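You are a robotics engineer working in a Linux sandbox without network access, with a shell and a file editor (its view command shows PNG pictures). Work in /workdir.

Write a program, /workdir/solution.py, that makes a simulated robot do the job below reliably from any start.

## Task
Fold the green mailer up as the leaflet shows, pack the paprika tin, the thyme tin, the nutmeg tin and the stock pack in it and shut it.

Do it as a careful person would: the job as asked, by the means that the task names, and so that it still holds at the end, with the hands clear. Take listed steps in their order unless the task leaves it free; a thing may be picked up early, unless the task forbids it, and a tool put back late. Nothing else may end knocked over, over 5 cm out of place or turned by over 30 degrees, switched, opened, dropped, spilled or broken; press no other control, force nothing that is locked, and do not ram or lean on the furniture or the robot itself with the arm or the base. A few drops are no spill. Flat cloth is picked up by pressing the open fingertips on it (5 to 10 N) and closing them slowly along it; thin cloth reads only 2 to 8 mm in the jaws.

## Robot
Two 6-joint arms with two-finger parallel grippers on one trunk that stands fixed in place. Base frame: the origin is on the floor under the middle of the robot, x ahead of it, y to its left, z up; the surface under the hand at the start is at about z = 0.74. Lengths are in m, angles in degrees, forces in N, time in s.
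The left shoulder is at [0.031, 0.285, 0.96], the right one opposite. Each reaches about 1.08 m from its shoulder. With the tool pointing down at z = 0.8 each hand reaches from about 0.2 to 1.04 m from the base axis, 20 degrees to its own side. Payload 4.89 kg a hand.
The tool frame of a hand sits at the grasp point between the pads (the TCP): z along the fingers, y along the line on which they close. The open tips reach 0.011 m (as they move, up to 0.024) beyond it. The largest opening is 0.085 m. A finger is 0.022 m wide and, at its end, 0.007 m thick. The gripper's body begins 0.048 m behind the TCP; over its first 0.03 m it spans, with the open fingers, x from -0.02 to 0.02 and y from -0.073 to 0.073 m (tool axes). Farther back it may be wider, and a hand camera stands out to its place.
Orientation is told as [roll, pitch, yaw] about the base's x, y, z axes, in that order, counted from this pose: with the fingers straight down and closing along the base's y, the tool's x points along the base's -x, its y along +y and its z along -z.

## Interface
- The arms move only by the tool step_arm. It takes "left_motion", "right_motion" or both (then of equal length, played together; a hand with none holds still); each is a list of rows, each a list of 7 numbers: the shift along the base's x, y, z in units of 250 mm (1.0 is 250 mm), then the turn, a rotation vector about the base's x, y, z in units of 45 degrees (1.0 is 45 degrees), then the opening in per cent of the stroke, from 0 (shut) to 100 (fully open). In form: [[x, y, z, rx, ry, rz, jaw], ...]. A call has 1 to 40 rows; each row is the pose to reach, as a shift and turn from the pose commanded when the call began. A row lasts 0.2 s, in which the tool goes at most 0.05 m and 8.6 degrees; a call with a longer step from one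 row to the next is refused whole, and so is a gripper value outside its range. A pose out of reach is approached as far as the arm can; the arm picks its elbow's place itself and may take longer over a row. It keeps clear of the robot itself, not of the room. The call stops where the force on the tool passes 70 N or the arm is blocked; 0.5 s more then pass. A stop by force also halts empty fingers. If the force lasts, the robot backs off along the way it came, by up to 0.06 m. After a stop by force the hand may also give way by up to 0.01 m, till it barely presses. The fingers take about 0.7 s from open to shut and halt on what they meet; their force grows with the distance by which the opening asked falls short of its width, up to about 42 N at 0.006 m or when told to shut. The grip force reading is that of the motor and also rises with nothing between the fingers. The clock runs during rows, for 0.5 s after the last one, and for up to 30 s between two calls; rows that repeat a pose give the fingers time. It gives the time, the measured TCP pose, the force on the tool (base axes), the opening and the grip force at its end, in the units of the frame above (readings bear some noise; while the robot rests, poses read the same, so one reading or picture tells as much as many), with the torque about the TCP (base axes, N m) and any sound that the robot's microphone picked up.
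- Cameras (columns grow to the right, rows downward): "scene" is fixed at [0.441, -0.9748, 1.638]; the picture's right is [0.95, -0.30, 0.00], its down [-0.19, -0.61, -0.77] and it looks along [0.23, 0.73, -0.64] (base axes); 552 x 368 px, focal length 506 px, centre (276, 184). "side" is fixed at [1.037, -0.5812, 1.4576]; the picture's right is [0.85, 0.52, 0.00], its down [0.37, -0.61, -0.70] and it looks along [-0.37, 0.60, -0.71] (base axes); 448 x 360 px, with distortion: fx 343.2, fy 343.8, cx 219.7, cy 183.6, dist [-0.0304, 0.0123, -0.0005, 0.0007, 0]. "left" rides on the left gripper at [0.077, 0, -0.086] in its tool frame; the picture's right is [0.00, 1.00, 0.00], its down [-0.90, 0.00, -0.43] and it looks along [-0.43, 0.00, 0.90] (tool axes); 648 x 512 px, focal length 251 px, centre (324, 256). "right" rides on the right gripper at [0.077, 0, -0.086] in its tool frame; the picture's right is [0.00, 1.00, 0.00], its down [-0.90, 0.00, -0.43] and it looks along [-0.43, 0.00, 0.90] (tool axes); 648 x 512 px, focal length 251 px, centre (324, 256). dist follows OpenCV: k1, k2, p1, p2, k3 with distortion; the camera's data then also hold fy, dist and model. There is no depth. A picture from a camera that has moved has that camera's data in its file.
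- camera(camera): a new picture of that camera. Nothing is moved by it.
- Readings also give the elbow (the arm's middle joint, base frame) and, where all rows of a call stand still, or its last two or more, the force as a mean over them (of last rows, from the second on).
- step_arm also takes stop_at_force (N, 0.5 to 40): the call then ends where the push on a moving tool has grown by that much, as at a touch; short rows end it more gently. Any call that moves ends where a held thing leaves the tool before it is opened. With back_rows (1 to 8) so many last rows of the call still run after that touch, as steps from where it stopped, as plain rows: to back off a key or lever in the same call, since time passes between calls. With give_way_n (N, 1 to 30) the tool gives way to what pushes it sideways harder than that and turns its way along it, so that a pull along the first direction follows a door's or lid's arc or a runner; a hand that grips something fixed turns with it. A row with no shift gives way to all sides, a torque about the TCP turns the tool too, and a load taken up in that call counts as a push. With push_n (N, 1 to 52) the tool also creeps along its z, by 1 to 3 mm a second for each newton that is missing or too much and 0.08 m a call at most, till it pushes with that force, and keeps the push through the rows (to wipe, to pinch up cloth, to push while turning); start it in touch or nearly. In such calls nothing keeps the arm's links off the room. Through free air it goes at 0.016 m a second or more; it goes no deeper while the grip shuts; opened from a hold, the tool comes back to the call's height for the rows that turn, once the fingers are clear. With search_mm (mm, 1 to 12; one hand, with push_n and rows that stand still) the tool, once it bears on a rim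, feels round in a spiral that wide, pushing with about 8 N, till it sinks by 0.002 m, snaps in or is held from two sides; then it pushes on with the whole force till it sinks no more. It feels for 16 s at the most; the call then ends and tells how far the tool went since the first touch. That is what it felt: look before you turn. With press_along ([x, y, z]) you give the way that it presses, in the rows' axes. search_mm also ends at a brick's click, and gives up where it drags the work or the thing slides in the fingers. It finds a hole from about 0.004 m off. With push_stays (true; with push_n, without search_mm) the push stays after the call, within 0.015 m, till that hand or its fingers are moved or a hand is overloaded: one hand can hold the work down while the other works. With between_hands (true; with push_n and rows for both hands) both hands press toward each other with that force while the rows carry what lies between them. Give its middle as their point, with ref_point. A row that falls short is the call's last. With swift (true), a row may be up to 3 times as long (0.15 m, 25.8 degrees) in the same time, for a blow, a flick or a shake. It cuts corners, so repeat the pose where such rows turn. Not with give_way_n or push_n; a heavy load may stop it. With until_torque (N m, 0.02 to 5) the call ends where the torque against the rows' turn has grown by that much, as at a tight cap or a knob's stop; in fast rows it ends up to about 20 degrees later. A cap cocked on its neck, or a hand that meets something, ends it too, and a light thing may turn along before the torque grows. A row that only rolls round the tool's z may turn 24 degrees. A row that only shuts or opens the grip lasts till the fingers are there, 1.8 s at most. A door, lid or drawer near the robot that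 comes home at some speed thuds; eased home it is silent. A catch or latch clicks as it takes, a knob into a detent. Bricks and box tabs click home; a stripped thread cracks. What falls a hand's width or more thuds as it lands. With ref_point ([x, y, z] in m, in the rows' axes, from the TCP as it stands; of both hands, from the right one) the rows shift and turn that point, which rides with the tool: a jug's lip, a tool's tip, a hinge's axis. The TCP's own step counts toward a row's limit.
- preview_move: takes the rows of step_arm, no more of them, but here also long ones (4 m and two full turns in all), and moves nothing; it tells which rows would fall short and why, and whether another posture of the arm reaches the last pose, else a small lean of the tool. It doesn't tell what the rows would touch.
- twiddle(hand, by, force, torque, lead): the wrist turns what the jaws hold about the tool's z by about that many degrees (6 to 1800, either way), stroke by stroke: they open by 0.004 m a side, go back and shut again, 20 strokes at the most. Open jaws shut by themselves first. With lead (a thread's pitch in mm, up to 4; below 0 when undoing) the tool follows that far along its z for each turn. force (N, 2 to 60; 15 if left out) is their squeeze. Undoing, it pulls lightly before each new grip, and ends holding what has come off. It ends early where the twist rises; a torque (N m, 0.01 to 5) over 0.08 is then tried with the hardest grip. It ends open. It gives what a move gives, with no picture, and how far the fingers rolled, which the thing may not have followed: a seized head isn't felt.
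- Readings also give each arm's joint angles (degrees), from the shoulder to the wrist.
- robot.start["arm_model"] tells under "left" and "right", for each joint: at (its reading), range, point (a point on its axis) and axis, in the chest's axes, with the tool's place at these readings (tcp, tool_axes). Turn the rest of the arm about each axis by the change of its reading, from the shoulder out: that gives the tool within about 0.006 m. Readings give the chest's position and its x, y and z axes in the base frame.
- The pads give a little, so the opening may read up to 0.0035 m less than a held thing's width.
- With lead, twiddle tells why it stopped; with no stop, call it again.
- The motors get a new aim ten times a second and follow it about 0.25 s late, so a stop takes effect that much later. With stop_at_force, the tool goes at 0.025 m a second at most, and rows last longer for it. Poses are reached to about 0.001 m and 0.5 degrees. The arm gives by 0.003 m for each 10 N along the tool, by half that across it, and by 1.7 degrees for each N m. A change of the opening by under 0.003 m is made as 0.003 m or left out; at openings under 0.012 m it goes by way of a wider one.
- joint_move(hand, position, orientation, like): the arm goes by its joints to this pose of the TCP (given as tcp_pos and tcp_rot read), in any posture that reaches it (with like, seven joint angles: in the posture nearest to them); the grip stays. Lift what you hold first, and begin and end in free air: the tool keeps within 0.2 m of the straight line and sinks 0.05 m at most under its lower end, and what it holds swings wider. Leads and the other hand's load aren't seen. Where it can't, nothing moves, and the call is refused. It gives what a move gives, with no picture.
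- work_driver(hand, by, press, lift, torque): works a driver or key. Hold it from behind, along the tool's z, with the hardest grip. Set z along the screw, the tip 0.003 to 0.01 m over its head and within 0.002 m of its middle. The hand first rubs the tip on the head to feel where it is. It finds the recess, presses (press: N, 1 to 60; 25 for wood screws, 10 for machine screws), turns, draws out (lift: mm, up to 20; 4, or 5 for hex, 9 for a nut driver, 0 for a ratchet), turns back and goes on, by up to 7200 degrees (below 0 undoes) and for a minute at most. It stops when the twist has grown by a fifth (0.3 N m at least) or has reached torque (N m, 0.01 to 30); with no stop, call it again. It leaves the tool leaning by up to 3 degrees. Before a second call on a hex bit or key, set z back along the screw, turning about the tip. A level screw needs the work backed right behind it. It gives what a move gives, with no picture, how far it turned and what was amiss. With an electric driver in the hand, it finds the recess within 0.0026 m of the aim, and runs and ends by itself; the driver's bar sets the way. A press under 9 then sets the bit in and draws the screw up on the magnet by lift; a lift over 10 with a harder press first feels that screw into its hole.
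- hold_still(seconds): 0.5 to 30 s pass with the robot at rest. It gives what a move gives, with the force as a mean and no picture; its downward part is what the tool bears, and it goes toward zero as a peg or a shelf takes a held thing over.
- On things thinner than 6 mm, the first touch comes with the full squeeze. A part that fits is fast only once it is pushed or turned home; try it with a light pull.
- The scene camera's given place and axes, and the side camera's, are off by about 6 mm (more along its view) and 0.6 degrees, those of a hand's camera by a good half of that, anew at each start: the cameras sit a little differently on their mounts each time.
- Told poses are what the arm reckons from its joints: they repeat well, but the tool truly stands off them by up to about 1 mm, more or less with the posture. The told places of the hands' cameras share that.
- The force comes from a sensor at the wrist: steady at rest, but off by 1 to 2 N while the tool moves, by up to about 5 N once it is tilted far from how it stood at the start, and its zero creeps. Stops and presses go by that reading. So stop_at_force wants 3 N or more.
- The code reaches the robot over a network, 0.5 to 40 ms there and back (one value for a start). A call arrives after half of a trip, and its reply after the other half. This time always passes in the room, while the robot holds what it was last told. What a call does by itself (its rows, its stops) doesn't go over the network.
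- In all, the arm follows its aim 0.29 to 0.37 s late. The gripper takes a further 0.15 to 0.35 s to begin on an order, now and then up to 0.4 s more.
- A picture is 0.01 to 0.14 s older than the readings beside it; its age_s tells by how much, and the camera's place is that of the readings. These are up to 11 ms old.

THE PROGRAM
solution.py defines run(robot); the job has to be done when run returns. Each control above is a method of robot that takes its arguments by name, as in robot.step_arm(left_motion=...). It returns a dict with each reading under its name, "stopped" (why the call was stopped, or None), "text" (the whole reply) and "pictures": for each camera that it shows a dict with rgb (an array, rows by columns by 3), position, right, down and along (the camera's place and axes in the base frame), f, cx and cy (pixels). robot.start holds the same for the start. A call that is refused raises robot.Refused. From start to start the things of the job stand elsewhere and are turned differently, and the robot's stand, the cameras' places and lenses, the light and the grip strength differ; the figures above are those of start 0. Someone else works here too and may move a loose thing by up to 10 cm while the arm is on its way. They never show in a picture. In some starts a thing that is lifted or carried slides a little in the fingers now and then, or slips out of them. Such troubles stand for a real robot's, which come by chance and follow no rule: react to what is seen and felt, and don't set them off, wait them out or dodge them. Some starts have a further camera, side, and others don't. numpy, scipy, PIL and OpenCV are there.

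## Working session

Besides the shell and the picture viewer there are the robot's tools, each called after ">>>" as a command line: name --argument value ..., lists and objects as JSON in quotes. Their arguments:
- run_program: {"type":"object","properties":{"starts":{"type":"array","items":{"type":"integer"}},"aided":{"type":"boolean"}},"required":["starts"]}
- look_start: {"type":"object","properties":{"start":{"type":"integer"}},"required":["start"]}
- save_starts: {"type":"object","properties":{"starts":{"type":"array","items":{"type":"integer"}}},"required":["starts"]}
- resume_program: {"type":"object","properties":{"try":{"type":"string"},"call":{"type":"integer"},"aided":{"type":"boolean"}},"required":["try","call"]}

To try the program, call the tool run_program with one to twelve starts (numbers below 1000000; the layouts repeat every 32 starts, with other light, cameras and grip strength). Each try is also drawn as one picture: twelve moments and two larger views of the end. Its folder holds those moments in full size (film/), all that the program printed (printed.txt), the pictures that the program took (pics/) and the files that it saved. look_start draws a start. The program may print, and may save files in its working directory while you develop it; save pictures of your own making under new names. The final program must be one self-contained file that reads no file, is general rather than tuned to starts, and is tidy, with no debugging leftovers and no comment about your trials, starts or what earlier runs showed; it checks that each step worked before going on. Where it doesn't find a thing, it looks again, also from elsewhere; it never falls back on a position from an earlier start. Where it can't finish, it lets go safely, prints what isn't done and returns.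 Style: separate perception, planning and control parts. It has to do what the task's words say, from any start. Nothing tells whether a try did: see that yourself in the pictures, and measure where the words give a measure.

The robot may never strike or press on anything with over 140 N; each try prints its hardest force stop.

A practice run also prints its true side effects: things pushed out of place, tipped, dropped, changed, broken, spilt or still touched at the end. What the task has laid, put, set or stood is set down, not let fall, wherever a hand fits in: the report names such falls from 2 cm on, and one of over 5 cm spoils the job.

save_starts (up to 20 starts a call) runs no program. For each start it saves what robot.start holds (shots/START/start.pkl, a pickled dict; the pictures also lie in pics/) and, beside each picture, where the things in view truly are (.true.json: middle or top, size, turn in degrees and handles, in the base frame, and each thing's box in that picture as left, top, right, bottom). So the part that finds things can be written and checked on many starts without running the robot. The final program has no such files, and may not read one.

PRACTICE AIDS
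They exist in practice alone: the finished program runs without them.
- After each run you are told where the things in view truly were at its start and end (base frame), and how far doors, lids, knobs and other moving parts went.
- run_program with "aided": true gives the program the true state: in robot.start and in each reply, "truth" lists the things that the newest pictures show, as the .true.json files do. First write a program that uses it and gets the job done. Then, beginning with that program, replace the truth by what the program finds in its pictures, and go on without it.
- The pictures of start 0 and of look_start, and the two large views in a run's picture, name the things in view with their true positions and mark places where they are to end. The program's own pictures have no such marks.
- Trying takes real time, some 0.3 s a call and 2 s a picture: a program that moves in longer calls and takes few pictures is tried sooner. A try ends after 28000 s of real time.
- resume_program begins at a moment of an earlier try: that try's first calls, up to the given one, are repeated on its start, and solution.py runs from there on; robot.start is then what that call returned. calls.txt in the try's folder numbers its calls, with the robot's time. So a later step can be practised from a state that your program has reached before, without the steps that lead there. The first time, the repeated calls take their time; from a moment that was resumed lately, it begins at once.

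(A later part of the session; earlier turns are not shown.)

>>> run_program --starts '[117,120,121,122,123,125,126,127,101,129,132,108]'

```text
start 117: the program ran to its end; ended at 799 s after 442 calls; force stops 0; side effects: none; picture: runs/050_start117/film.png
truly, at the start (base frame, m): green mailer middle [0.677, 0.004, 0.741], turned -98.0 degrees; paprika tin middle [0.828, 0.245, 0.75], turned 111.0 degrees; green mailer inside top [0.681, 0.003, 0.743], turned -98.0 degrees; thyme tin middle [0.681, 0.337, 0.75], turned -35.0 degrees; nutmeg tin middle [0.65, -0.311, 0.75], turned -119.0 degrees; stock pack middle [0.779, -0.274, 0.749], turned 49.0 degrees; green mailer left inner wall middle [0.706, 0.198, 0.741], turned to 0.0 degrees (shut 90.0, open 0.0); green mailer left wall top middle [0.701, 0.167, 0.741], turned to 0.0 degrees (shut 90.0, open 0.0); green mailer left outer wall middle [0.696, 0.135, 0.741], turned to -0.0 degrees (shut 90.0, open 0.0); green mailer left back ear middle [0.781, 0.116, 0.741], turned to 0.0 degrees (shut 90.0, open 0.0); green mailer left front ear middle [0.609, 0.141, 0.741], turned to -0.0 degrees (shut 90.0, open 0.0); green mailer left lid wing middle [0.867, 0.09, 0.741], turned to 0.0 degrees (shut 90.0, open 0.0); green mailer right front ear middle [0.573, -0.108, 0.741], turned to -0.0 degrees (shut 90.0, open 0.0); green mailer right inner wall middle [0.648, -0.191, 0.741], turned to 0.0 degrees (shut 90.0, open 0.0); green mailer right wall top middle [0.653, -0.159, 0.741], turned to 0.0 degrees (shut 90.0, open 0.0); green mailer right outer wall middle [0.657, -0.127, 0.741], turned to -0.0 degrees (shut 90.0, open 0.0)
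truly, at the end (base frame, m): green mailer middle [0.649, -0.013, 0.741], turned -85.0 degrees; paprika tin middle [0.669, 0.045, 0.753], turned 126.0 degrees; green mailer inside top [0.653, -0.013, 0.743], turned -85.0 degrees; thyme tin middle [0.638, -0.071, 0.753], turned -29.0 degrees; nutmeg tin middle [0.631, -0.003, 0.753], turned -113.0 degrees; stock pack middle [0.684, -0.032, 0.752], turned 95.0 degrees; green mailer right wall top middle [0.658, -0.113, 0.8], turned to 85.3 degrees (shut 90.0, open 0.0); green mailer left wall top middle [0.64, 0.086, 0.799], turned to 93.6 degrees (shut 90.0, open 0.0); green mailer right front ear middle [0.625, -0.116, 0.769], turned to 89.5 degrees (shut 90.0, open 0.0); green mailer right outer wall middle [0.658, -0.117, 0.771], turned to 89.5 degrees (shut 90.0, open 0.0); green mailer left outer wall middle [0.639, 0.09, 0.771], turned to 89.5 degrees (shut 90.0, open 0.0); green mailer right lid wing middle [0.656, -0.103, 0.778], turned to 94.3 degrees (shut 90.0, open 0.0); green mailer right inner wall middle [0.657, -0.109, 0.772], turned to 94.0 degrees (shut 90.0, open 0.0); green mailer left lid wing middle [0.64, 0.077, 0.778], turned to 93.4 degrees (shut 90.0, open 0.0); green mailer left inner wall middle [0.64, 0.083, 0.771], turned to 85.7 degrees (shut 90.0, open 0.0); green mailer left front ear middle [0.607, 0.083, 0.769], turned to 89.5 degrees (shut 90.0, open 0.0)
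truly, parts that move: green mailer left inner wall turns from 90 (shut) to 0 (open) degrees: 0 at the start, 0 to 110.5 on the way, 85.7 at the end; green mailer left wall top turns from 90 (shut) to 0 (open) degrees: 0 at the start, 0 to 99.6 on the way, 93.6 at the end; green mailer left outer wall turns from 90 (shut) to 0 (open) degrees: -0 at the start, -0.1 to 90.4 on the way, 89.5 at the end; green mailer left back ear turns from 90 (shut) to 0 (open) degrees: 0 at the start, -43.1 to 150.2 on the way, 89.5 at the end; green mailer left front ear turns from 90 (shut) to 0 (open) degrees: -0 at the start, -42.1 to 153.4 on the way, 89.5 at the end; green mailer left lid wing turns from 90 (shut) to 0 (open) degrees: 0 at the start, 0 to 158.9 on the way, 93.4 at the end; green mailer right front ear turns from 90 (shut) to 0 (open) degrees: -0 at the start, -42.1 to 153.5 on the way, 89.5 at the end; green mailer right inner wall turns from 90 (shut) to 0 (open) degrees: 0 at the start, 0 to 108.6 on the way, 94 at the end
The mailer is folded, packed and shut.

start 120: the program ran to its end; ended at 783 s after 430 calls; force stops 0; side effects: none; picture: runs/050_start120/film.png
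truly, at the start (base frame, m): green mailer middle [0.712, -0.012, 0.741], turned -44.0 degrees; paprika tin middle [0.68, 0.285, 0.75], turned -154.0 degrees; green mailer inside top [0.715, -0.009, 0.743], turned -44.0 degrees; thyme tin middle [0.586, 0.322, 0.75], turned 114.0 degrees; nutmeg tin middle [0.823, -0.255, 0.75], turned 165.0 degrees; stock pack middle [0.829, -0.346, 0.749], turned 118.0 degrees; green mailer left inner wall middle [0.57, 0.123, 0.741], turned to 0.0 degrees (shut 90.0, open 0.0); green mailer left wall top middle [0.593, 0.101, 0.741], turned to 0.0 degrees (shut 90.0, open 0.0); green mailer left outer wall middle [0.616, 0.079, 0.741], turned to -0.0 degrees (shut 90.0, open 0.0); green mailer left back ear middle [0.681, 0.137, 0.741], turned to 0.0 degrees (shut 90.0, open 0.0); green mailer right front ear middle [0.744, -0.162, 0.741], turned to -0.0 degrees (shut 90.0, open 0.0); green mailer left front ear middle [0.561, 0.012, 0.741], turned to -0.0 degrees (shut 90.0, open 0.0); green mailer left lid wing middle [0.751, 0.193, 0.741], turned to 0.0 degrees (shut 90.0, open 0.0); green mailer front wall middle [0.652, -0.076, 0.741], turned to 0.0 degrees (shut 90.0, open 0.0); green mailer right wall top middle [0.831, -0.126, 0.741], turned to 0.0 degrees (shut 90.0, open 0.0); green mailer right inner wall middle [0.855, -0.148, 0.741], turned to 0.0 degrees (shut 90.0, open 0.0)
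truly, at the end (base frame, m): green mailer middle [0.639, -0.011, 0.741], turned -85.0 degrees; paprika tin middle [0.658, 0.047, 0.753], turned -150.0 degrees; green mailer inside top [0.643, -0.011, 0.743], turned -85.0 degrees; thyme tin middle [0.629, -0.069, 0.753], turned 123.0 degrees; nutmeg tin middle [0.622, 0.001, 0.753], turned 171.0 degrees; stock pack middle [0.675, -0.029, 0.752], turned 95.0 degrees; green mailer right wall top middle [0.648, -0.111, 0.799], turned to 94.0 degrees (shut 90.0, open 0.0); green mailer left wall top middle [0.63, 0.088, 0.799], turned to 93.9 degrees (shut 90.0, open 0.0); green mailer right front ear middle [0.615, -0.114, 0.77], turned to 89.5 degrees (shut 90.0, open 0.0); green mailer right outer wall middle [0.648, -0.114, 0.771], turned to 89.5 degrees (shut 90.0, open 0.0); green mailer left outer wall middle [0.63, 0.092, 0.771], turned to 89.5 degrees (shut 90.0, open 0.0); green mailer right lid wing middle [0.646, -0.102, 0.778], turned to 93.8 degrees (shut 90.0, open 0.0); green mailer right inner wall middle [0.648, -0.107, 0.771], turned to 85.3 degrees (shut 90.0, open 0.0); green mailer left lid wing middle [0.63, 0.078, 0.778], turned to 95.3 degrees (shut 90.0, open 0.0); green mailer left inner wall middle [0.63, 0.085, 0.771], turned to 85.4 degrees (shut 90.0, open 0.0); green mailer left front ear middle [0.597, 0.085, 0.77], turned to 89.5 degrees (shut 90.0, open 0.0)
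truly, parts that move: green mailer left inner wall turns from 90 (shut) to 0 (open) degrees: 0 at the start, 0 to 99.2 on the way, 85.4 at the end; green mailer left wall top turns from 90 (shut) to 0 (open) degrees: 0 at the start, 0 to 99.6 on the way, 93.9 at the end; green mailer left outer wall turns from 90 (shut) to 0 (open) degrees: -0 at the start, -0.1 to 90.4 on the way, 89.5 at the end; green mailer left back ear turns from 90 (shut) to 0 (open) degrees: 0 at the start, -39.9 to 152.6 on the way, 89.5 at the end; green mailer right front ear turns from 90 (shut) to 0 (open) degrees: -0 at the start, -47.9 to 153.4 on the way, 89.5 at the end; green mailer left front ear turns from 90 (shut) to 0 (open) degrees: -0 at the start, -47.9 to 152.2 on the way, 89.5 at the end; green mailer left lid wing turns from 90 (shut) to 0 (open) degrees: 0 at the start, 0 to 162.2 on the way, 95.3 at the end; green mailer front wall turns from 90 (shut) to 0 (open) degrees: 0 at the start, -3.3 to 151.8 on the way, 89.3 at the end
The mailer is folded, packed and shut.

start 121: the program ran to its end; ended at 786 s after 436 calls; force stops 0; side effects: none; picture: runs/050_start121/film.png
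truly, at the start (base frame, m): green mailer middle [0.698, 0.113, 0.741], turned -114.0 degrees; paprika tin middle [0.624, 0.322, 0.75], turned -74.0 degrees; green mailer inside top [0.702, 0.111, 0.743], turned -114.0 degrees; thyme tin middle [0.715, 0.474, 0.75], turned 24.0 degrees; nutmeg tin middle [0.736, -0.162, 0.75], turned -67.0 degrees; stock pack middle [0.86, -0.179, 0.749], turned 56.0 degrees; green mailer right inner wall middle [0.619, -0.067, 0.741], turned to 0.0 degrees (shut 90.0, open 0.0); green mailer right wall top middle [0.632, -0.038, 0.741], turned to 0.0 degrees (shut 90.0, open 0.0); green mailer right front ear middle [0.568, 0.032, 0.741], turned to -0.0 degrees (shut 90.0, open 0.0); green mailer right outer wall middle [0.645, -0.008, 0.741], turned to -0.0 degrees (shut 90.0, open 0.0); green mailer right back ear middle [0.727, -0.037, 0.741], turned to 0.0 degrees (shut 90.0, open 0.0); green mailer left front ear middle [0.67, 0.263, 0.741], turned to -0.0 degrees (shut 90.0, open 0.0); green mailer front wall middle [0.618, 0.148, 0.741], turned to 0.0 degrees (shut 90.0, open 0.0); green mailer left wall top middle [0.765, 0.264, 0.741], turned to 0.0 degrees (shut 90.0, open 0.0); green mailer left outer wall middle [0.752, 0.234, 0.741], turned to -0.0 degrees (shut 90.0, open 0.0); green mailer left inner wall middle [0.777, 0.293, 0.741], turned to 0.0 degrees (shut 90.0, open 0.0)
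truly, at the end (base frame, m): green mailer middle [0.648, -0.013, 0.741], turned -85.0 degrees; paprika tin middle [0.667, 0.046, 0.753], turned -70.0 degrees; thyme tin middle [0.636, -0.07, 0.753], turned 32.0 degrees; nutmeg tin middle [0.631, -0.001, 0.753], turned -64.0 degrees; stock pack middle [0.683, -0.032, 0.752], turned 95.0 degrees; green mailer right wall top middle [0.657, -0.113, 0.8], turned to 88.4 degrees (shut 90.0, open 0.0); green mailer left wall top middle [0.64, 0.087, 0.799], turned to 94.3 degrees (shut 90.0, open 0.0); green mailer right front ear middle [0.624, -0.116, 0.77], turned to 89.5 degrees (shut 90.0, open 0.0); green mailer right outer wall middle [0.657, -0.116, 0.771], turned to 89.5 degrees (shut 90.0, open 0.0); green mailer left outer wall middle [0.639, 0.09, 0.771], turned to 89.5 degrees (shut 90.0, open 0.0); green mailer right lid wing middle [0.656, -0.104, 0.778], turned to 93.8 degrees (shut 90.0, open 0.0); green mailer right inner wall middle [0.657, -0.109, 0.771], turned to 90.9 degrees (shut 90.0, open 0.0); green mailer left lid wing middle [0.64, 0.077, 0.778], turned to 94.2 degrees (shut 90.0, open 0.0); green mailer left inner wall middle [0.64, 0.083, 0.77], turned to 84.9 degrees (shut 90.0, open 0.0); green mailer left front ear middle [0.607, 0.084, 0.77], turned to 89.5 degrees (shut 90.0, open 0.0); green mailer left back ear middle [0.672, 0.089, 0.769], turned to 89.5 degrees (shut 90.0, open 0.0)
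truly, parts that move: green mailer right inner wall turns from 90 (shut) to 0 (open) degrees: 0 at the start, 0 to 99.4 on the way, 90.9 at the end; green mailer right wall top turns from 90 (shut) to 0 (open) degrees: 0 at the start, 0 to 98.8 on the way, 88.4 at the end; green mailer right front ear turns from 90 (shut) to 0 (open) degrees: -0 at the start, -44.9 to 151.6 on the way, 89.5 at the end; green mailer right outer wall turns from 90 (shut) to 0 (open) degrees: -0 at the start, -0 to 90.5 on the way, 89.5 at the end; green mailer right back ear turns from 90 (shut) to 0 (open) degrees: 0 at the start, -37.2 to 151.6 on the way, 89.5 at the end; green mailer left front ear turns from 90 (shut) to 0 (open) degrees: -0 at the start, -44.9 to 151.5 on the way, 89.5 at the end; green mailer front wall turns from 90 (shut) to 0 (open) degrees: 0 at the start, -3.3 to 151 on the way, 89.3 at the end; green mailer left wall top turns from 90 (shut) to 0 (open) degrees: 0 at the start, -0.1 to 99.5 on the way, 94.3 at the end
The mailer is folded, packed and shut.

start 122: the program ran to its end; ended at 736 s after 421 calls; force stops 0; side effects: none; picture: runs/050_start122/film.png
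truly, at the start (base frame, m): green mailer middle [0.677, -0.031, 0.741], turned -89.0 degrees; paprika tin middle [0.725, 0.327, 0.75], turned 27.0 degrees; green mailer inside top [0.681, -0.031, 0.743], turned -89.0 degrees; thyme tin middle [0.554, 0.154, 0.75], turned 4.0 degrees; nutmeg tin middle [0.627, -0.347, 0.75], turned -33.0 degrees; stock pack middle [0.586, -0.257, 0.749], turned 14.0 degrees; green mailer right inner wall middle [0.681, -0.228, 0.741], turned to 0.0 degrees (shut 90.0, open 0.0); green mailer right wall top middle [0.68, -0.196, 0.741], turned to 0.0 degrees (shut 90.0, open 0.0); green mailer right outer wall middle [0.679, -0.164, 0.741], turned to -0.0 degrees (shut 90.0, open 0.0); green mailer right back ear middle [0.766, -0.156, 0.741], turned to 0.0 degrees (shut 90.0, open 0.0); green mailer right front ear middle [0.593, -0.159, 0.741], turned to -0.0 degrees (shut 90.0, open 0.0); green mailer left front ear middle [0.588, 0.093, 0.741], turned to -0.0 degrees (shut 90.0, open 0.0); green mailer left inner wall middle [0.674, 0.166, 0.741], turned to 0.0 degrees (shut 90.0, open 0.0); green mailer left wall top middle [0.674, 0.134, 0.741], turned to 0.0 degrees (shut 90.0, open 0.0); green mailer left outer wall middle [0.675, 0.101, 0.741], turned to -0.0 degrees (shut 90.0, open 0.0); green mailer right lid wing middle [0.855, -0.141, 0.741], turned to 0.0 degrees (shut 90.0, open 0.0)
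truly, at the end (base frame, m): green mailer middle [0.64, -0.014, 0.741], turned -84.0 degrees; paprika tin middle [0.658, 0.044, 0.753], turned 31.0 degrees; green mailer inside top [0.644, -0.013, 0.743], turned -84.0 degrees; thyme tin middle [0.63, -0.071, 0.753], turned 14.0 degrees; nutmeg tin middle [0.623, -0.002, 0.753], turned -26.0 degrees; stock pack middle [0.675, -0.032, 0.752], turned 96.0 degrees; green mailer right wall top middle [0.65, -0.114, 0.8], turned to 83.8 degrees (shut 90.0, open 0.0); green mailer left wall top middle [0.631, 0.086, 0.799], turned to 94.0 degrees (shut 90.0, open 0.0); green mailer right outer wall middle [0.651, -0.117, 0.771], turned to 89.6 degrees (shut 90.0, open 0.0); green mailer left outer wall middle [0.63, 0.089, 0.771], turned to 89.5 degrees (shut 90.0, open 0.0); green mailer right lid wing middle [0.649, -0.104, 0.777], turned to 93.1 degrees (shut 90.0, open 0.0); green mailer right inner wall middle [0.65, -0.11, 0.772], turned to 95.4 degrees (shut 90.0, open 0.0); green mailer left lid wing middle [0.631, 0.078, 0.777], turned to 89.8 degrees (shut 90.0, open 0.0); green mailer left inner wall middle [0.631, 0.082, 0.771], turned to 85.3 degrees (shut 90.0, open 0.0); green mailer left back ear middle [0.663, 0.089, 0.769], turned to 89.5 degrees (shut 90.0, open 0.0); green mailer left front ear middle [0.598, 0.082, 0.769], turned to 89.5 degrees (shut 90.0, open 0.0)
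truly, parts that move: green mailer right inner wall turns from 90 (shut) to 0 (open) degrees: 0 at the start, -0.1 to 110.3 on the way, 95.4 at the end; green mailer right wall top turns from 90 (shut) to 0 (open) degrees: 0 at the start, 0 to 99 on the way, 83.8 at the end; green mailer right outer wall turns from 90 (shut) to 0 (open) degrees: -0 at the start, -0 to 90.5 on the way, 89.6 at the end; green mailer right back ear turns from 90 (shut) to 0 (open) degrees: 0 at the start, -37 to 152.4 on the way, 89.5 at the end; green mailer right front ear turns from 90 (shut) to 0 (open) degrees: -0 at the start, -49.6 to 151.7 on the way, 89.5 at the end; green mailer left front ear turns from 90 (shut) to 0 (open) degrees: -0 at the start, -49.6 to 152.5 on the way, 89.5 at the end; green mailer left inner wall turns from 90 (shut) to 0 (open) degrees: 0 at the start, 0 to 110.9 on the way, 85.3 at the end; green mailer left wall top turns from 90 (shut) to 0 (open) degrees: 0 at the start, 0 to 99.5 on the way, 94 at the end
The mailer is folded, packed and shut.

start 123: the program ran to its end; ended at 767 s after 432 calls; force stops 0; side effects: none; picture: runs/050_start123/film.png
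truly, at the start (base frame, m): green mailer middle [0.692, -0.056, 0.741], turned -122.0 degrees; paprika tin middle [0.691, 0.349, 0.75], turned -130.0 degrees; green mailer inside top [0.695, -0.059, 0.743], turned -122.0 degrees; thyme tin middle [0.723, 0.206, 0.75], turned -155.0 degrees; nutmeg tin middle [0.684, -0.345, 0.75], turned -128.0 degrees; stock pack middle [0.728, -0.432, 0.749], turned 176.0 degrees; green mailer left front ear middle [0.686, 0.096, 0.741], turned to -0.0 degrees (shut 90.0, open 0.0); green mailer left inner wall middle [0.797, 0.11, 0.741], turned to 0.0 degrees (shut 90.0, open 0.0); green mailer left wall top middle [0.78, 0.083, 0.741], turned to 0.0 degrees (shut 90.0, open 0.0); green mailer left outer wall middle [0.763, 0.055, 0.741], turned to -0.0 degrees (shut 90.0, open 0.0); green mailer right inner wall middle [0.586, -0.223, 0.741], turned to 0.0 degrees (shut 90.0, open 0.0); green mailer right back ear middle [0.697, -0.209, 0.741], turned to 0.0 degrees (shut 90.0, open 0.0); green mailer right lid wing middle [0.779, -0.246, 0.741], turned to 0.0 degrees (shut 90.0, open 0.0); green mailer right wall top middle [0.603, -0.196, 0.741], turned to 0.0 degrees (shut 90.0, open 0.0); green mailer front wall middle [0.618, -0.009, 0.741], turned to 0.0 degrees (shut 90.0, open 0.0); green mailer right outer wall middle [0.621, -0.168, 0.741], turned to -0.0 degrees (shut 90.0, open 0.0)
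truly, at the end (base frame, m): green mailer middle [0.642, -0.012, 0.741], turned -84.0 degrees; paprika tin middle [0.661, 0.045, 0.753], turned -129.0 degrees; green mailer inside top [0.646, -0.012, 0.743], turned -84.0 degrees; thyme tin middle [0.631, -0.07, 0.753], turned -147.0 degrees; nutmeg tin middle [0.624, -0.002, 0.753], turned -124.0 degrees; stock pack middle [0.677, -0.031, 0.752], turned 95.0 degrees; green mailer right wall top middle [0.652, -0.112, 0.8], turned to 82.2 degrees (shut 90.0, open 0.0); green mailer left wall top middle [0.631, 0.088, 0.799], turned to 93.6 degrees (shut 90.0, open 0.0); green mailer right front ear middle [0.619, -0.115, 0.769], turned to 89.5 degrees (shut 90.0, open 0.0); green mailer right outer wall middle [0.652, -0.115, 0.771], turned to 89.6 degrees (shut 90.0, open 0.0); green mailer left outer wall middle [0.631, 0.091, 0.771], turned to 89.5 degrees (shut 90.0, open 0.0); green mailer right lid wing middle [0.65, -0.103, 0.778], turned to 91.8 degrees (shut 90.0, open 0.0); green mailer right inner wall middle [0.651, -0.108, 0.772], turned to 97.0 degrees (shut 90.0, open 0.0); green mailer left lid wing middle [0.632, 0.078, 0.778], turned to 93.9 degrees (shut 90.0, open 0.0); green mailer left inner wall middle [0.632, 0.084, 0.771], turned to 85.7 degrees (shut 90.0, open 0.0); green mailer left back ear middle [0.664, 0.091, 0.769], turned to 89.5 degrees (shut 90.0, open 0.0)
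truly, parts that move: green mailer left front ear turns from 90 (shut) to 0 (open) degrees: -0 at the start, -45.6 to 152.8 on the way, 89.5 at the end; green mailer left inner wall turns from 90 (shut) to 0 (open) degrees: 0 at the start, 0 to 108.8 on the way, 85.7 at the end; green mailer left wall top turns from 90 (shut) to 0 (open) degrees: 0 at the start, 0 to 99.6 on the way, 93.6 at the end; green mailer left outer wall turns from 90 (shut) to 0 (open) degrees: -0 at the start, -0.1 to 90.4 on the way, 89.5 at the end; green mailer right inner wall turns from 90 (shut) to 0 (open) degrees: 0 at the start, 0 to 109.6 on the way, 97 at the end; green mailer right back ear turns from 90 (shut) to 0 (open) degrees: 0 at the start, -42.2 to 149.8 on the way, 89.5 at the end; green mailer right lid wing turns from 90 (shut) to 0 (open) degrees: 0 at the start, 0 to 156.6 on the way, 91.8 at the end; green mailer right wall top turns from 90 (shut) to 0 (open) degrees: 0 at the start, 0 to 99.1 on the way, 82.2 at the end
The mailer is folded, packed and shut.

start 125: the program ran to its end; ended at 841 s after 461 calls; force stops 0; side effects: none; picture: runs/050_start125/film.png
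truly, at the start (base frame, m): green mailer middle [0.718, -0.006, 0.741], turned -94.0 degrees; paprika tin middle [0.683, 0.317, 0.75], turned -47.0 degrees; green mailer inside top [0.722, -0.006, 0.743], turned -94.0 degrees; thyme tin middle [0.849, 0.228, 0.75], turned -98.0 degrees; nutmeg tin middle [0.87, -0.291, 0.75], turned 50.0 degrees; stock pack middle [0.725, -0.318, 0.749], turned 93.0 degrees; green mailer left inner wall middle [0.734, 0.19, 0.741], turned to 0.0 degrees (shut 90.0, open 0.0); green mailer left wall top middle [0.731, 0.158, 0.741], turned to 0.0 degrees (shut 90.0, open 0.0); green mailer left front ear middle [0.642, 0.126, 0.741], turned to -0.0 degrees (shut 90.0, open 0.0); green mailer left outer wall middle [0.729, 0.126, 0.741], turned to -0.0 degrees (shut 90.0, open 0.0); green mailer left back ear middle [0.815, 0.113, 0.741], turned to 0.0 degrees (shut 90.0, open 0.0); green mailer right inner wall middle [0.703, -0.202, 0.741], turned to 0.0 degrees (shut 90.0, open 0.0); green mailer right wall top middle [0.705, -0.17, 0.741], turned to 0.0 degrees (shut 90.0, open 0.0); green mailer front wall middle [0.631, 0.001, 0.741], turned to 0.0 degrees (shut 90.0, open 0.0); green mailer right outer wall middle [0.708, -0.138, 0.741], turned to -0.0 degrees (shut 90.0, open 0.0); green mailer right front ear middle [0.622, -0.125, 0.741], turned to -0.0 degrees (shut 90.0, open 0.0)
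truly, at the end (base frame, m): green mailer middle [0.645, -0.012, 0.741], turned -84.0 degrees; green mailer inside top [0.649, -0.012, 0.743], turned -84.0 degrees; thyme tin middle [0.634, -0.071, 0.753], turned -111.0 degrees; nutmeg tin middle [0.626, -0.001, 0.753], turned 53.0 degrees; stock pack middle [0.681, -0.03, 0.752], turned 96.0 degrees; green mailer right wall top middle [0.656, -0.112, 0.8], turned to 83.1 degrees (shut 90.0, open 0.0); green mailer left wall top middle [0.635, 0.087, 0.799], turned to 93.8 degrees (shut 90.0, open 0.0); green mailer right front ear middle [0.623, -0.115, 0.77], turned to 89.5 degrees (shut 90.0, open 0.0); green mailer right outer wall middle [0.656, -0.115, 0.771], turned to 89.6 degrees (shut 90.0, open 0.0); green mailer left outer wall middle [0.635, 0.091, 0.771], turned to 89.5 degrees (shut 90.0, open 0.0); green mailer right lid wing middle [0.654, -0.103, 0.778], turned to 92.4 degrees (shut 90.0, open 0.0); green mailer right inner wall middle [0.655, -0.108, 0.772], turned to 96.1 degrees (shut 90.0, open 0.0); green mailer left lid wing middle [0.635, 0.078, 0.778], turned to 94.0 degrees (shut 90.0, open 0.0); green mailer left inner wall middle [0.635, 0.083, 0.771], turned to 85.4 degrees (shut 90.0, open 0.0); green mailer left back ear middle [0.667, 0.091, 0.769], turned to 89.5 degrees (shut 90.0, open 0.0); green mailer left front ear middle [0.602, 0.084, 0.77], turned to 89.5 degrees (shut 90.0, open 0.0)
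truly, parts that move: green mailer left inner wall turns from 90 (shut) to 0 (open) degrees: 0 at the start, 0 to 108.3 on the way, 85.4 at the end; green mailer left wall top turns from 90 (shut) to 0 (open) degrees: 0 at the start, -0.1 to 99.6 on the way, 93.8 at the end; green mailer left front ear turns from 90 (shut) to 0 (open) degrees: -0 at the start, -44 to 152.2 on the way, 89.5 at the end; green mailer left outer wall turns from 90 (shut) to 0 (open) degrees: -0 at the start, -0.1 to 90.4 on the way, 89.5 at the end; green mailer left back ear turns from 90 (shut) to 0 (open) degrees: 0 at the start, -35.5 to 152.2 on the way, 89.5 at the end; green mailer right inner wall turns from 90 (shut) to 0 (open) degrees: 0 at the start, 0 to 110.6 on the way, 96.1 at the end; green mailer right wall top turns from 90 (shut) to 0 (open) degrees: 0 at the start, 0 to 98.8 on the way, 83.1 at the end; green mailer front wall turns from 90 (shut) to 0 (open) degrees: 0 at the start, -3.6 to 150.8 on the way, 89.2 at the end
The mailer is folded, packed and shut.

start 126: the program ran to its end; ended at 743 s after 408 calls; force stops 0; side effects: none; picture: runs/050_start126/film.png
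truly, at the start (base frame, m): green mailer middle [0.737, 0.07, 0.741], turned -87.0 degrees; paprika tin middle [0.69, 0.374, 0.75], turned 116.0 degrees; green mailer inside top [0.741, 0.07, 0.743], turned -87.0 degrees; thyme tin middle [0.881, 0.311, 0.75], turned -131.0 degrees; nutmeg tin middle [0.9, -0.347, 0.75], turned 127.0 degrees; stock pack middle [0.641, -0.396, 0.749], turned -160.0 degrees; green mailer left inner wall middle [0.725, 0.267, 0.741], turned to 0.0 degrees (shut 90.0, open 0.0); green mailer left wall top middle [0.727, 0.235, 0.741], turned to 0.0 degrees (shut 90.0, open 0.0); green mailer left outer wall middle [0.729, 0.203, 0.741], turned to -0.0 degrees (shut 90.0, open 0.0); green mailer left front ear middle [0.643, 0.191, 0.741], turned to -0.0 degrees (shut 90.0, open 0.0); green mailer left back ear middle [0.816, 0.201, 0.741], turned to 0.0 degrees (shut 90.0, open 0.0); green mailer front wall middle [0.65, 0.065, 0.741], turned to 0.0 degrees (shut 90.0, open 0.0); green mailer left lid wing middle [0.906, 0.194, 0.741], turned to 0.0 degrees (shut 90.0, open 0.0); green mailer right inner wall middle [0.749, -0.126, 0.741], turned to 0.0 degrees (shut 90.0, open 0.0); green mailer back wall middle [0.825, 0.076, 0.741], turned to -0.0 degrees (shut 90.0, open 0.0); green mailer right wall top middle [0.747, -0.094, 0.741], turned to 0.0 degrees (shut 90.0, open 0.0)
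truly, at the end (base frame, m): green mailer middle [0.649, -0.012, 0.741], turned -85.0 degrees; paprika tin middle [0.667, 0.046, 0.753], turned 120.0 degrees; green mailer inside top [0.653, -0.012, 0.743], turned -85.0 degrees; thyme tin middle [0.636, -0.07, 0.753], turned -129.0 degrees; nutmeg tin middle [0.631, -0.001, 0.753], turned 133.0 degrees; stock pack middle [0.684, -0.031, 0.752], turned -85.0 degrees; green mailer right wall top middle [0.658, -0.112, 0.8], turned to 87.0 degrees (shut 90.0, open 0.0); green mailer left wall top middle [0.64, 0.087, 0.799], turned to 93.7 degrees (shut 90.0, open 0.0); green mailer right front ear middle [0.625, -0.115, 0.77], turned to 89.5 degrees (shut 90.0, open 0.0); green mailer right outer wall middle [0.659, -0.115, 0.771], turned to 89.5 degrees (shut 90.0, open 0.0); green mailer left outer wall middle [0.64, 0.091, 0.771], turned to 89.5 degrees (shut 90.0, open 0.0); green mailer right lid wing middle [0.657, -0.102, 0.778], turned to 94.6 degrees (shut 90.0, open 0.0); green mailer right inner wall middle [0.658, -0.108, 0.771], turned to 92.3 degrees (shut 90.0, open 0.0); green mailer left lid wing middle [0.641, 0.078, 0.778], turned to 94.0 degrees (shut 90.0, open 0.0); green mailer left inner wall middle [0.641, 0.084, 0.771], turned to 85.6 degrees (shut 90.0, open 0.0); green mailer left front ear middle [0.607, 0.084, 0.77], turned to 89.5 degrees (shut 90.0, open 0.0)
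truly, parts that move: green mailer left inner wall turns from 90 (shut) to 0 (open) degrees: 0 at the start, -0.1 to 110.6 on the way, 85.6 at the end; green mailer left wall top turns from 90 (shut) to 0 (open) degrees: 0 at the start, 0 to 99.1 on the way, 93.7 at the end; green mailer left outer wall turns from 90 (shut) to 0 (open) degrees: -0 at the start, -0.1 to 90.4 on the way, 89.5 at the end; green mailer left front ear turns from 90 (shut) to 0 (open) degrees: -0 at the start, -45 to 151.6 on the way, 89.5 at the end; green mailer left back ear turns from 90 (shut) to 0 (open) degrees: 0 at the start, -37.1 to 153.1 on the way, 89.5 at the end; green mailer front wall turns from 90 (shut) to 0 (open) degrees: 0 at the start, -3.6 to 151 on the way, 89.3 at the end; green mailer left lid wing turns from 90 (shut) to 0 (open) degrees: 0 at the start, 0 to 159.8 on the way, 94 at the end; green mailer right inner wall turns from 90 (shut) to 0 (open) degrees: 0 at the start, -0.2 to 109.4 on the way, 92.3 at the end
The mailer is folded, packed and shut.

start 127: the program ran to its end; ended at 745 s after 412 calls; force stops 0; side effects: none; picture: runs/050_start127/film.png
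truly, at the start (base frame, m): green mailer middle [0.688, -0.057, 0.741], turned -104.0 degrees; paprika tin middle [0.848, 0.23, 0.75], turned -159.0 degrees; green mailer inside top [0.692, -0.058, 0.743], turned -104.0 degrees; thyme tin middle [0.684, 0.354, 0.75], turned -47.0 degrees; nutmeg tin middle [0.745, -0.301, 0.75], turned 89.0 degrees; stock pack middle [0.829, -0.36, 0.749], turned 7.0 degrees; green mailer left front ear middle [0.634, 0.086, 0.741], turned to -0.0 degrees (shut 90.0, open 0.0); green mailer left inner wall middle [0.735, 0.134, 0.741], turned to 0.0 degrees (shut 90.0, open 0.0); green mailer left wall top middle [0.728, 0.103, 0.741], turned to 0.0 degrees (shut 90.0, open 0.0); green mailer left outer wall middle [0.72, 0.072, 0.741], turned to -0.0 degrees (shut 90.0, open 0.0); green mailer right inner wall middle [0.641, -0.248, 0.741], turned to 0.0 degrees (shut 90.0, open 0.0); green mailer front wall middle [0.603, -0.036, 0.741], turned to 0.0 degrees (shut 90.0, open 0.0); green mailer right wall top middle [0.649, -0.217, 0.741], turned to 0.0 degrees (shut 90.0, open 0.0); green mailer right outer wall middle [0.657, -0.186, 0.741], turned to -0.0 degrees (shut 90.0, open 0.0); green mailer right front ear middle [0.574, -0.159, 0.741], turned to -0.0 degrees (shut 90.0, open 0.0); green mailer left back ear middle [0.803, 0.045, 0.741], turned to 0.0 degrees (shut 90.0, open 0.0)
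truly, at the end (base frame, m): green mailer middle [0.648, -0.012, 0.741], turned -85.0 degrees; paprika tin middle [0.669, 0.046, 0.753], turned -154.0 degrees; green mailer inside top [0.652, -0.011, 0.743], turned -85.0 degrees; thyme tin middle [0.637, -0.068, 0.753], turned -38.0 degrees; stock pack middle [0.682, -0.029, 0.752], turned 95.0 degrees; green mailer right wall top middle [0.657, -0.112, 0.8], turned to 89.2 degrees (shut 90.0, open 0.0); green mailer left wall top middle [0.639, 0.088, 0.799], turned to 91.7 degrees (shut 90.0, open 0.0); green mailer right front ear middle [0.624, -0.115, 0.77], turned to 89.5 degrees (shut 90.0, open 0.0); green mailer right outer wall middle [0.657, -0.115, 0.771], turned to 89.5 degrees (shut 90.0, open 0.0); green mailer right lid wing middle [0.656, -0.102, 0.778], turned to 93.9 degrees (shut 90.0, open 0.0); green mailer left outer wall middle [0.638, 0.091, 0.771], turned to 89.5 degrees (shut 90.0, open 0.0); green mailer right inner wall middle [0.657, -0.108, 0.771], turned to 90.0 degrees (shut 90.0, open 0.0); green mailer left lid wing middle [0.639, 0.078, 0.778], turned to 93.9 degrees (shut 90.0, open 0.0); green mailer left inner wall middle [0.639, 0.084, 0.771], turned to 87.6 degrees (shut 90.0, open 0.0); green mailer left front ear middle [0.605, 0.085, 0.77], turned to 89.5 degrees (shut 90.0, open 0.0); green mailer left back ear middle [0.671, 0.091, 0.769], turned to 89.5 degrees (shut 90.0, open 0.0)
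truly, parts that move: green mailer left front ear turns from 90 (shut) to 0 (open) degrees: -0 at the start, -44.8 to 154.5 on the way, 89.5 at the end; green mailer left inner wall turns from 90 (shut) to 0 (open) degrees: 0 at the start, 0 to 103.5 on the way, 87.6 at the end; green mailer left wall top turns from 90 (shut) to 0 (open) degrees: 0 at the start, 0 to 99.4 on the way, 91.7 at the end; green mailer left outer wall turns from 90 (shut) to 0 (open) degrees: -0 at the start, -0.1 to 90.4 on the way, 89.5 at the end; green mailer right inner wall turns from 90 (shut) to 0 (open) degrees: 0 at the start, 0 to 110.3 on the way, 90 at the end; green mailer front wall turns from 90 (shut) to 0 (open) degrees: 0 at the start, -3.3 to 151 on the way, 89.3 at the end; green mailer right wall top turns from 90 (shut) to 0 (open) degrees: 0 at the start, 0 to 99.3 on the way, 89.2 at the end; green mailer right outer wall turns from 90 (shut) to 0 (open) degrees: -0 at the start, -0 to 90.5 on the way, 89.5 at the end
The mailer is folded, packed and shut.

start 101: the program ran to its end; ended at 774 s after 445 calls; force stops 0; side effects: none; picture: runs/050_start101/film.png
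truly, at the start (base frame, m): green mailer middle [0.779, 0.006, 0.741], turned 106.0 degrees; paprika tin middle [0.771, 0.311, 0.75], turned -101.0 degrees; green mailer inside top [0.775, 0.005, 0.743], turned 106.0 degrees; thyme tin middle [0.877, 0.32, 0.75], turned 158.0 degrees; nutmeg tin middle [0.707, -0.227, 0.75], turned -64.0 degrees; stock pack middle [0.746, -0.365, 0.749], turned -163.0 degrees; green mailer tuck flap middle [0.532, -0.067, 0.741], turned to -0.0 degrees (shut 90.0, open 0.0); green mailer left lid wing middle [0.643, -0.152, 0.741], turned to 0.0 degrees (shut 90.0, open 0.0); green mailer lid middle [0.612, -0.043, 0.741], turned to -0.0 degrees (shut 90.0, open 0.0); green mailer left back ear middle [0.732, -0.139, 0.741], turned to 0.0 degrees (shut 90.0, open 0.0); green mailer right inner wall middle [0.723, 0.195, 0.741], turned to 0.0 degrees (shut 90.0, open 0.0); green mailer back wall middle [0.694, -0.019, 0.741], turned to -0.0 degrees (shut 90.0, open 0.0); green mailer right wall top middle [0.732, 0.164, 0.741], turned to 0.0 degrees (shut 90.0, open 0.0); green mailer right lid wing middle [0.578, 0.065, 0.741], turned to 0.0 degrees (shut 90.0, open 0.0); green mailer right back ear middle [0.66, 0.103, 0.741], turned to 0.0 degrees (shut 90.0, open 0.0); green mailer right outer wall middle [0.742, 0.133, 0.741], turned to -0.0 degrees (shut 90.0, open 0.0)
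truly, at the end (base frame, m): green mailer middle [0.699, -0.014, 0.741], turned -85.0 degrees; paprika tin middle [0.718, 0.045, 0.753], turned -96.0 degrees; green mailer inside top [0.703, -0.014, 0.743], turned -85.0 degrees; thyme tin middle [0.686, -0.072, 0.753], turned 159.0 degrees; nutmeg tin middle [0.681, -0.003, 0.753], turned -59.0 degrees; stock pack middle [0.734, -0.033, 0.752], turned -85.0 degrees; green mailer right wall top middle [0.707, -0.114, 0.8], turned to 85.6 degrees (shut 90.0, open 0.0); green mailer left wall top middle [0.69, 0.086, 0.799], turned to 93.6 degrees (shut 90.0, open 0.0); green mailer right outer wall middle [0.708, -0.117, 0.771], turned to 89.5 degrees (shut 90.0, open 0.0); green mailer left outer wall middle [0.689, 0.089, 0.771], turned to 89.5 degrees (shut 90.0, open 0.0); green mailer right lid wing middle [0.706, -0.104, 0.778], turned to 92.9 degrees (shut 90.0, open 0.0); green mailer right inner wall middle [0.707, -0.11, 0.772], turned to 93.7 degrees (shut 90.0, open 0.0); green mailer left lid wing middle [0.69, 0.076, 0.778], turned to 93.3 degrees (shut 90.0, open 0.0); green mailer left inner wall middle [0.69, 0.082, 0.771], turned to 85.7 degrees (shut 90.0, open 0.0); green mailer left front ear middle [0.657, 0.083, 0.77], turned to 89.5 degrees (shut 90.0, open 0.0); green mailer left back ear middle [0.722, 0.089, 0.769], turned to 89.5 degrees (shut 90.0, open 0.0)
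truly, parts that move: green mailer tuck flap turns from 90 (shut) to 0 (open) degrees: -0 at the start, -0 to 110.4 on the way, 90.4 at the end; green mailer left lid wing turns from 90 (shut) to 0 (open) degrees: 0 at the start, 0 to 158.9 on the way, 93.3 at the end; green mailer lid turns from 90 (shut) to 0 (open) degrees: -0 at the start, -1.4 to 89.2 on the way, 89.2 at the end; green mailer left back ear turns from 90 (shut) to 0 (open) degrees: 0 at the start, -38.5 to 151.2 on the way, 89.5 at the end; green mailer right inner wall turns from 90 (shut) to 0 (open) degrees: 0 at the start, 0 to 110.6 on the way, 93.7 at the end; green mailer back wall turns from 90 (shut) to 0 (open) degrees: -0 at the start, -0.2 to 151 on the way, 91.2 at the end; green mailer right wall top turns from 90 (shut) to 0 (open) degrees: 0 at the start, 0 to 99.1 on the way, 85.6 at the end; green mailer right lid wing turns from 90 (shut) to 0 (open) degrees: 0 at the start, 0 to 158.3 on the way, 92.9 at the end
The mailer is folded, packed and shut.

start 129: the program ran to its end; ended at 760 s after 414 calls; force stops 0; side effects: none; picture: runs/050_start129/film.png
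truly, at the start (base frame, m): green mailer middle [0.731, -0.042, 0.741], turned -88.0 degrees; paprika tin middle [0.719, 0.277, 0.75], turned 165.0 degrees; green mailer inside top [0.735, -0.041, 0.743], turned -88.0 degrees; thyme tin middle [0.839, 0.236, 0.75], turned -32.0 degrees; nutmeg tin middle [0.852, -0.417, 0.75], turned 97.0 degrees; stock pack middle [0.741, -0.332, 0.749], turned -59.0 degrees; green mailer left front ear middle [0.641, 0.082, 0.741], turned to -0.0 degrees (shut 90.0, open 0.0); green mailer left inner wall middle [0.726, 0.155, 0.741], turned to 0.0 degrees (shut 90.0, open 0.0); green mailer left wall top middle [0.727, 0.123, 0.741], turned to 0.0 degrees (shut 90.0, open 0.0); green mailer left outer wall middle [0.728, 0.091, 0.741], turned to -0.0 degrees (shut 90.0, open 0.0); green mailer front wall middle [0.643, -0.044, 0.741], turned to 0.0 degrees (shut 90.0, open 0.0); green mailer left back ear middle [0.814, 0.087, 0.741], turned to 0.0 degrees (shut 90.0, open 0.0); green mailer right front ear middle [0.648, -0.17, 0.741], turned to -0.0 degrees (shut 90.0, open 0.0); green mailer back wall middle [0.819, -0.039, 0.741], turned to -0.0 degrees (shut 90.0, open 0.0); green mailer right inner wall middle [0.736, -0.238, 0.741], turned to 0.0 degrees (shut 90.0, open 0.0); green mailer right wall top middle [0.736, -0.206, 0.741], turned to 0.0 degrees (shut 90.0, open 0.0)
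truly, at the end (base frame, m): green mailer middle [0.7, -0.012, 0.741], turned -85.0 degrees; paprika tin middle [0.718, 0.047, 0.753], turned 172.0 degrees; green mailer inside top [0.704, -0.012, 0.743], turned -85.0 degrees; thyme tin middle [0.689, -0.07, 0.753], turned -21.0 degrees; nutmeg tin middle [0.683, 0.0, 0.753], turned 102.0 degrees; stock pack middle [0.735, -0.03, 0.752], turned -85.0 degrees; green mailer right wall top middle [0.709, -0.112, 0.799], turned to 94.4 degrees (shut 90.0, open 0.0); green mailer left wall top middle [0.691, 0.087, 0.799], turned to 91.3 degrees (shut 90.0, open 0.0); green mailer right front ear middle [0.676, -0.115, 0.769], turned to 89.5 degrees (shut 90.0, open 0.0); green mailer right outer wall middle [0.709, -0.116, 0.771], turned to 89.5 degrees (shut 90.0, open 0.0); green mailer left outer wall middle [0.691, 0.091, 0.771], turned to 89.5 degrees (shut 90.0, open 0.0); green mailer right lid wing middle [0.708, -0.104, 0.778], turned to 89.8 degrees (shut 90.0, open 0.0); green mailer right inner wall middle [0.709, -0.108, 0.77], turned to 84.9 degrees (shut 90.0, open 0.0); green mailer left lid wing middle [0.691, 0.078, 0.778], turned to 92.8 degrees (shut 90.0, open 0.0); green mailer left inner wall middle [0.691, 0.084, 0.771], turned to 88.0 degrees (shut 90.0, open 0.0); green mailer left front ear middle [0.658, 0.084, 0.769], turned to 89.5 degrees (shut 90.0, open 0.0)
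truly, parts that move: green mailer left front ear turns from 90 (shut) to 0 (open) degrees: -0 at the start, -41.9 to 153.9 on the way, 89.5 at the end; green mailer left inner wall turns from 90 (shut) to 0 (open) degrees: 0 at the start, 0 to 109.6 on the way, 88 at the end; green mailer left wall top turns from 90 (shut) to 0 (open) degrees: 0 at the start, 0 to 99.4 on the way, 91.3 at the end; green mailer left outer wall turns from 90 (shut) to 0 (open) degrees: -0 at the start, -0.1 to 90.4 on the way, 89.5 at the end; green mailer front wall turns from 90 (shut) to 0 (open) degrees: 0 at the start, -3.2 to 150.2 on the way, 89.5 at the end; green mailer left back ear turns from 90 (shut) to 0 (open) degrees: 0 at the start, -40.2 to 150.7 on the way, 89.5 at the end; green mailer right front ear turns from 90 (shut) to 0 (open) degrees: -0 at the start, -41.9 to 151.5 on the way, 89.5 at the end; green mailer back wall turns from 90 (shut) to 0 (open) degrees: -0 at the start, -0.2 to 151.4 on the way, 90.9 at the end
The mailer is folded, packed and shut.

start 132: the program ran to its end; ended at 57 s after 34 calls; force stops 0; side effects: none; picture: runs/050_start132/film.png
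truly, at the start (base frame, m): green mailer middle [0.627, 0.096, 0.741], turned -88.0 degrees; paprika tin middle [0.867, 0.326, 0.75], turned 2.0 degrees; green mailer inside top [0.631, 0.096, 0.743], turned -88.0 degrees; thyme tin middle [0.773, 0.357, 0.75], turned -110.0 degrees; nutmeg tin middle [0.766, -0.143, 0.75], turned -32.0 degrees; stock pack middle [0.601, -0.192, 0.749], turned 155.0 degrees; green mailer left inner wall middle [0.618, 0.293, 0.741], turned to 0.0 degrees (shut 90.0, open 0.0); green mailer left wall top middle [0.619, 0.261, 0.741], turned to 0.0 degrees (shut 90.0, open 0.0); green mailer left front ear middle [0.534, 0.218, 0.741], turned to -0.0 degrees (shut 90.0, open 0.0); green mailer left outer wall middle [0.621, 0.228, 0.741], turned to -0.0 degrees (shut 90.0, open 0.0); green mailer right inner wall middle [0.635, -0.1, 0.741], turned to 0.0 degrees (shut 90.0, open 0.0); green mailer left back ear middle [0.708, 0.226, 0.741], turned to 0.0 degrees (shut 90.0, open 0.0); green mailer right front ear middle [0.545, -0.034, 0.741], turned to -0.0 degrees (shut 90.0, open 0.0); green mailer right wall top middle [0.634, -0.069, 0.741], turned to 0.0 degrees (shut 90.0, open 0.0); green mailer right outer wall middle [0.632, -0.036, 0.741], turned to -0.0 degrees (shut 90.0, open 0.0); green mailer front wall middle [0.539, 0.092, 0.741], turned to 0.0 degrees (shut 90.0, open 0.0)
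truly, at the end (base frame, m): green mailer middle [0.627, 0.096, 0.741], turned -88.0 degrees; paprika tin middle [0.867, 0.326, 0.75], turned 2.0 degrees; green mailer inside top [0.631, 0.096, 0.743], turned -88.0 degrees; thyme tin middle [0.773, 0.357, 0.75], turned -110.0 degrees; nutmeg tin middle [0.766, -0.143, 0.75], turned -32.0 degrees; stock pack middle [0.601, -0.328, 0.749], turned 106.0 degrees; green mailer left back ear middle [0.708, 0.226, 0.741], turned to 0.0 degrees (shut 90.0, open 0.0); green mailer left wall top middle [0.619, 0.261, 0.741], turned to 0.0 degrees (shut 90.0, open 0.0); green mailer left outer wall middle [0.621, 0.228, 0.741], turned to -0.0 degrees (shut 90.0, open 0.0); green mailer left inner wall middle [0.618, 0.293, 0.741], turned to 0.0 degrees (shut 90.0, open 0.0); green mailer left lid wing middle [0.797, 0.217, 0.741], turned to 0.0 degrees (shut 90.0, open 0.0); green mailer left front ear middle [0.534, 0.218, 0.741], turned to -0.0 degrees (shut 90.0, open 0.0); green mailer back wall middle [0.715, 0.1, 0.741], turned to -0.0 degrees (shut 90.0, open 0.0); green mailer right inner wall middle [0.635, -0.1, 0.741], turned to 0.0 degrees (shut 90.0, open 0.0); green mailer lid middle [0.801, 0.104, 0.741], turned to -0.0 degrees (shut 90.0, open 0.0); green mailer front wall middle [0.539, 0.092, 0.741], turned to 0.0 degrees (shut 90.0, open 0.0)
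truly, parts that move: green mailer left inner wall turns from 90 (shut) to 0 (open) degrees: 0 at the start, 0 to 0 on the way, 0 at the end; green mailer left wall top turns from 90 (shut) to 0 (open) degrees: 0 at the start, 0 to 0 on the way, 0 at the end; green mailer left front ear turns from 90 (shut) to 0 (open) degrees: -0 at the start, -0 to -0 on the way, -0 at the end; green mailer left outer wall turns from 90 (shut) to 0 (open) degrees: -0 at the start, -0 to -0 on the way, -0 at the end; green mailer right inner wall turns from 90 (shut) to 0 (open) degrees: 0 at the start, 0 to 0 on the way, 0 at the end; green mailer left back ear turns from 90 (shut) to 0 (open) degrees: 0 at the start, 0 to 0 on the way, 0 at the end; green mailer right front ear turns from 90 (shut) to 0 (open) degrees: -0 at the start, -0 to -0 on the way, -0 at the end; green mailer right wall top turns from 90 (shut) to 0 (open) degrees: 0 at the start, 0 to 0 on the way, 0 at the end
Stopped, as a hand fell short of its pose. Not done: make room on the table; fold up the back wall; fold up the front wall; fold in the ears; roll in the side walls; move the box on to the table; pack the things; fold the lid's tuck and wings; shut the lid.

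start 108: the program ran to its end; ended at 816 s after 438 calls; force stops 0; side effects: none; picture: runs/050_start108/film.png
truly, at the start (base frame, m): green mailer middle [0.672, 0.103, 0.741], turned 4.0 degrees; paprika tin middle [0.698, 0.46, 0.75], turned 98.0 degrees; green mailer inside top [0.672, 0.107, 0.743], turned 4.0 degrees; thyme tin middle [0.555, 0.469, 0.75], turned -172.0 degrees; nutmeg tin middle [0.697, -0.096, 0.75], turned 103.0 degrees; stock pack middle [0.618, -0.099, 0.749], turned -64.0 degrees; green mailer front wall middle [0.678, 0.015, 0.741], turned to 0.0 degrees (shut 90.0, open 0.0); green mailer left front ear middle [0.552, 0.008, 0.741], turned to -0.0 degrees (shut 90.0, open 0.0); green mailer tuck flap middle [0.656, 0.359, 0.741], turned to -0.0 degrees (shut 90.0, open 0.0); green mailer left lid wing middle [0.548, 0.271, 0.741], turned to 0.0 degrees (shut 90.0, open 0.0); green mailer right front ear middle [0.804, 0.024, 0.741], turned to -0.0 degrees (shut 90.0, open 0.0); green mailer left outer wall middle [0.54, 0.094, 0.741], turned to -0.0 degrees (shut 90.0, open 0.0); green mailer lid middle [0.661, 0.277, 0.741], turned to -0.0 degrees (shut 90.0, open 0.0); green mailer left wall top middle [0.508, 0.092, 0.741], turned to -0.0 degrees (shut 90.0, open 0.0); green mailer left inner wall middle [0.476, 0.09, 0.741], turned to -0.0 degrees (shut 90.0, open 0.0); green mailer right outer wall middle [0.804, 0.111, 0.741], turned to -0.0 degrees (shut 90.0, open 0.0)
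truly, at the end (base frame, m): green mailer middle [0.642, -0.012, 0.741], turned -84.0 degrees; paprika tin middle [0.661, 0.046, 0.753], turned 103.0 degrees; green mailer inside top [0.646, -0.012, 0.743], turned -84.0 degrees; thyme tin middle [0.631, -0.07, 0.753], turned -165.0 degrees; nutmeg tin middle [0.623, -0.001, 0.753], turned 106.0 degrees; stock pack middle [0.677, -0.03, 0.752], turned -85.0 degrees; green mailer right wall top middle [0.652, -0.112, 0.799], turned to 93.8 degrees (shut 90.0, open 0.0); green mailer left wall top middle [0.632, 0.087, 0.799], turned to 93.2 degrees (shut 90.0, open 0.0); green mailer right front ear middle [0.619, -0.115, 0.77], turned to 89.5 degrees (shut 90.0, open 0.0); green mailer right outer wall middle [0.652, -0.115, 0.771], turned to 89.5 degrees (shut 90.0, open 0.0); green mailer left outer wall middle [0.632, 0.091, 0.771], turned to 89.5 degrees (shut 90.0, open 0.0); green mailer right lid wing middle [0.65, -0.103, 0.777], turned to 93.5 degrees (shut 90.0, open 0.0); green mailer right inner wall middle [0.651, -0.108, 0.771], turned to 85.5 degrees (shut 90.0, open 0.0); green mailer left lid wing middle [0.633, 0.078, 0.777], turned to 93.2 degrees (shut 90.0, open 0.0); green mailer left inner wall middle [0.632, 0.083, 0.771], turned to 86.1 degrees (shut 90.0, open 0.0); green mailer left front ear middle [0.599, 0.084, 0.77], turned to 89.5 degrees (shut 90.0, open 0.0)
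truly, parts that move: green mailer front wall turns from 90 (shut) to 0 (open) degrees: 0 at the start, -3.3 to 152.6 on the way, 89.3 at the end; green mailer left front ear turns from 90 (shut) to 0 (open) degrees: -0 at the start, -50.8 to 152.7 on the way, 89.5 at the end; green mailer tuck flap turns from 90 (shut) to 0 (open) degrees: -0 at the start, -0 to 107.7 on the way, 89.6 at the end; green mailer left lid wing turns from 90 (shut) to 0 (open) degrees: 0 at the start, 0 to 158.5 on the way, 93.2 at the end; green mailer right front ear turns from 90 (shut) to 0 (open) degrees: -0 at the start, -50.8 to 154.1 on the way, 89.5 at the end; green mailer left outer wall turns from 90 (shut) to 0 (open) degrees: -0 at the start, -0.1 to 90.4 on the way, 89.5 at the end; green mailer lid turns from 90 (shut) to 0 (open) degrees: -0 at the start, -0.6 to 89.9 on the way, 89.9 at the end; green mailer left wall top turns from 90 (shut) to 0 (open) degrees: -0 at the start, -0 to 99.6 on the way, 93.2 at the end
The mailer is folded, packed and shut.
```

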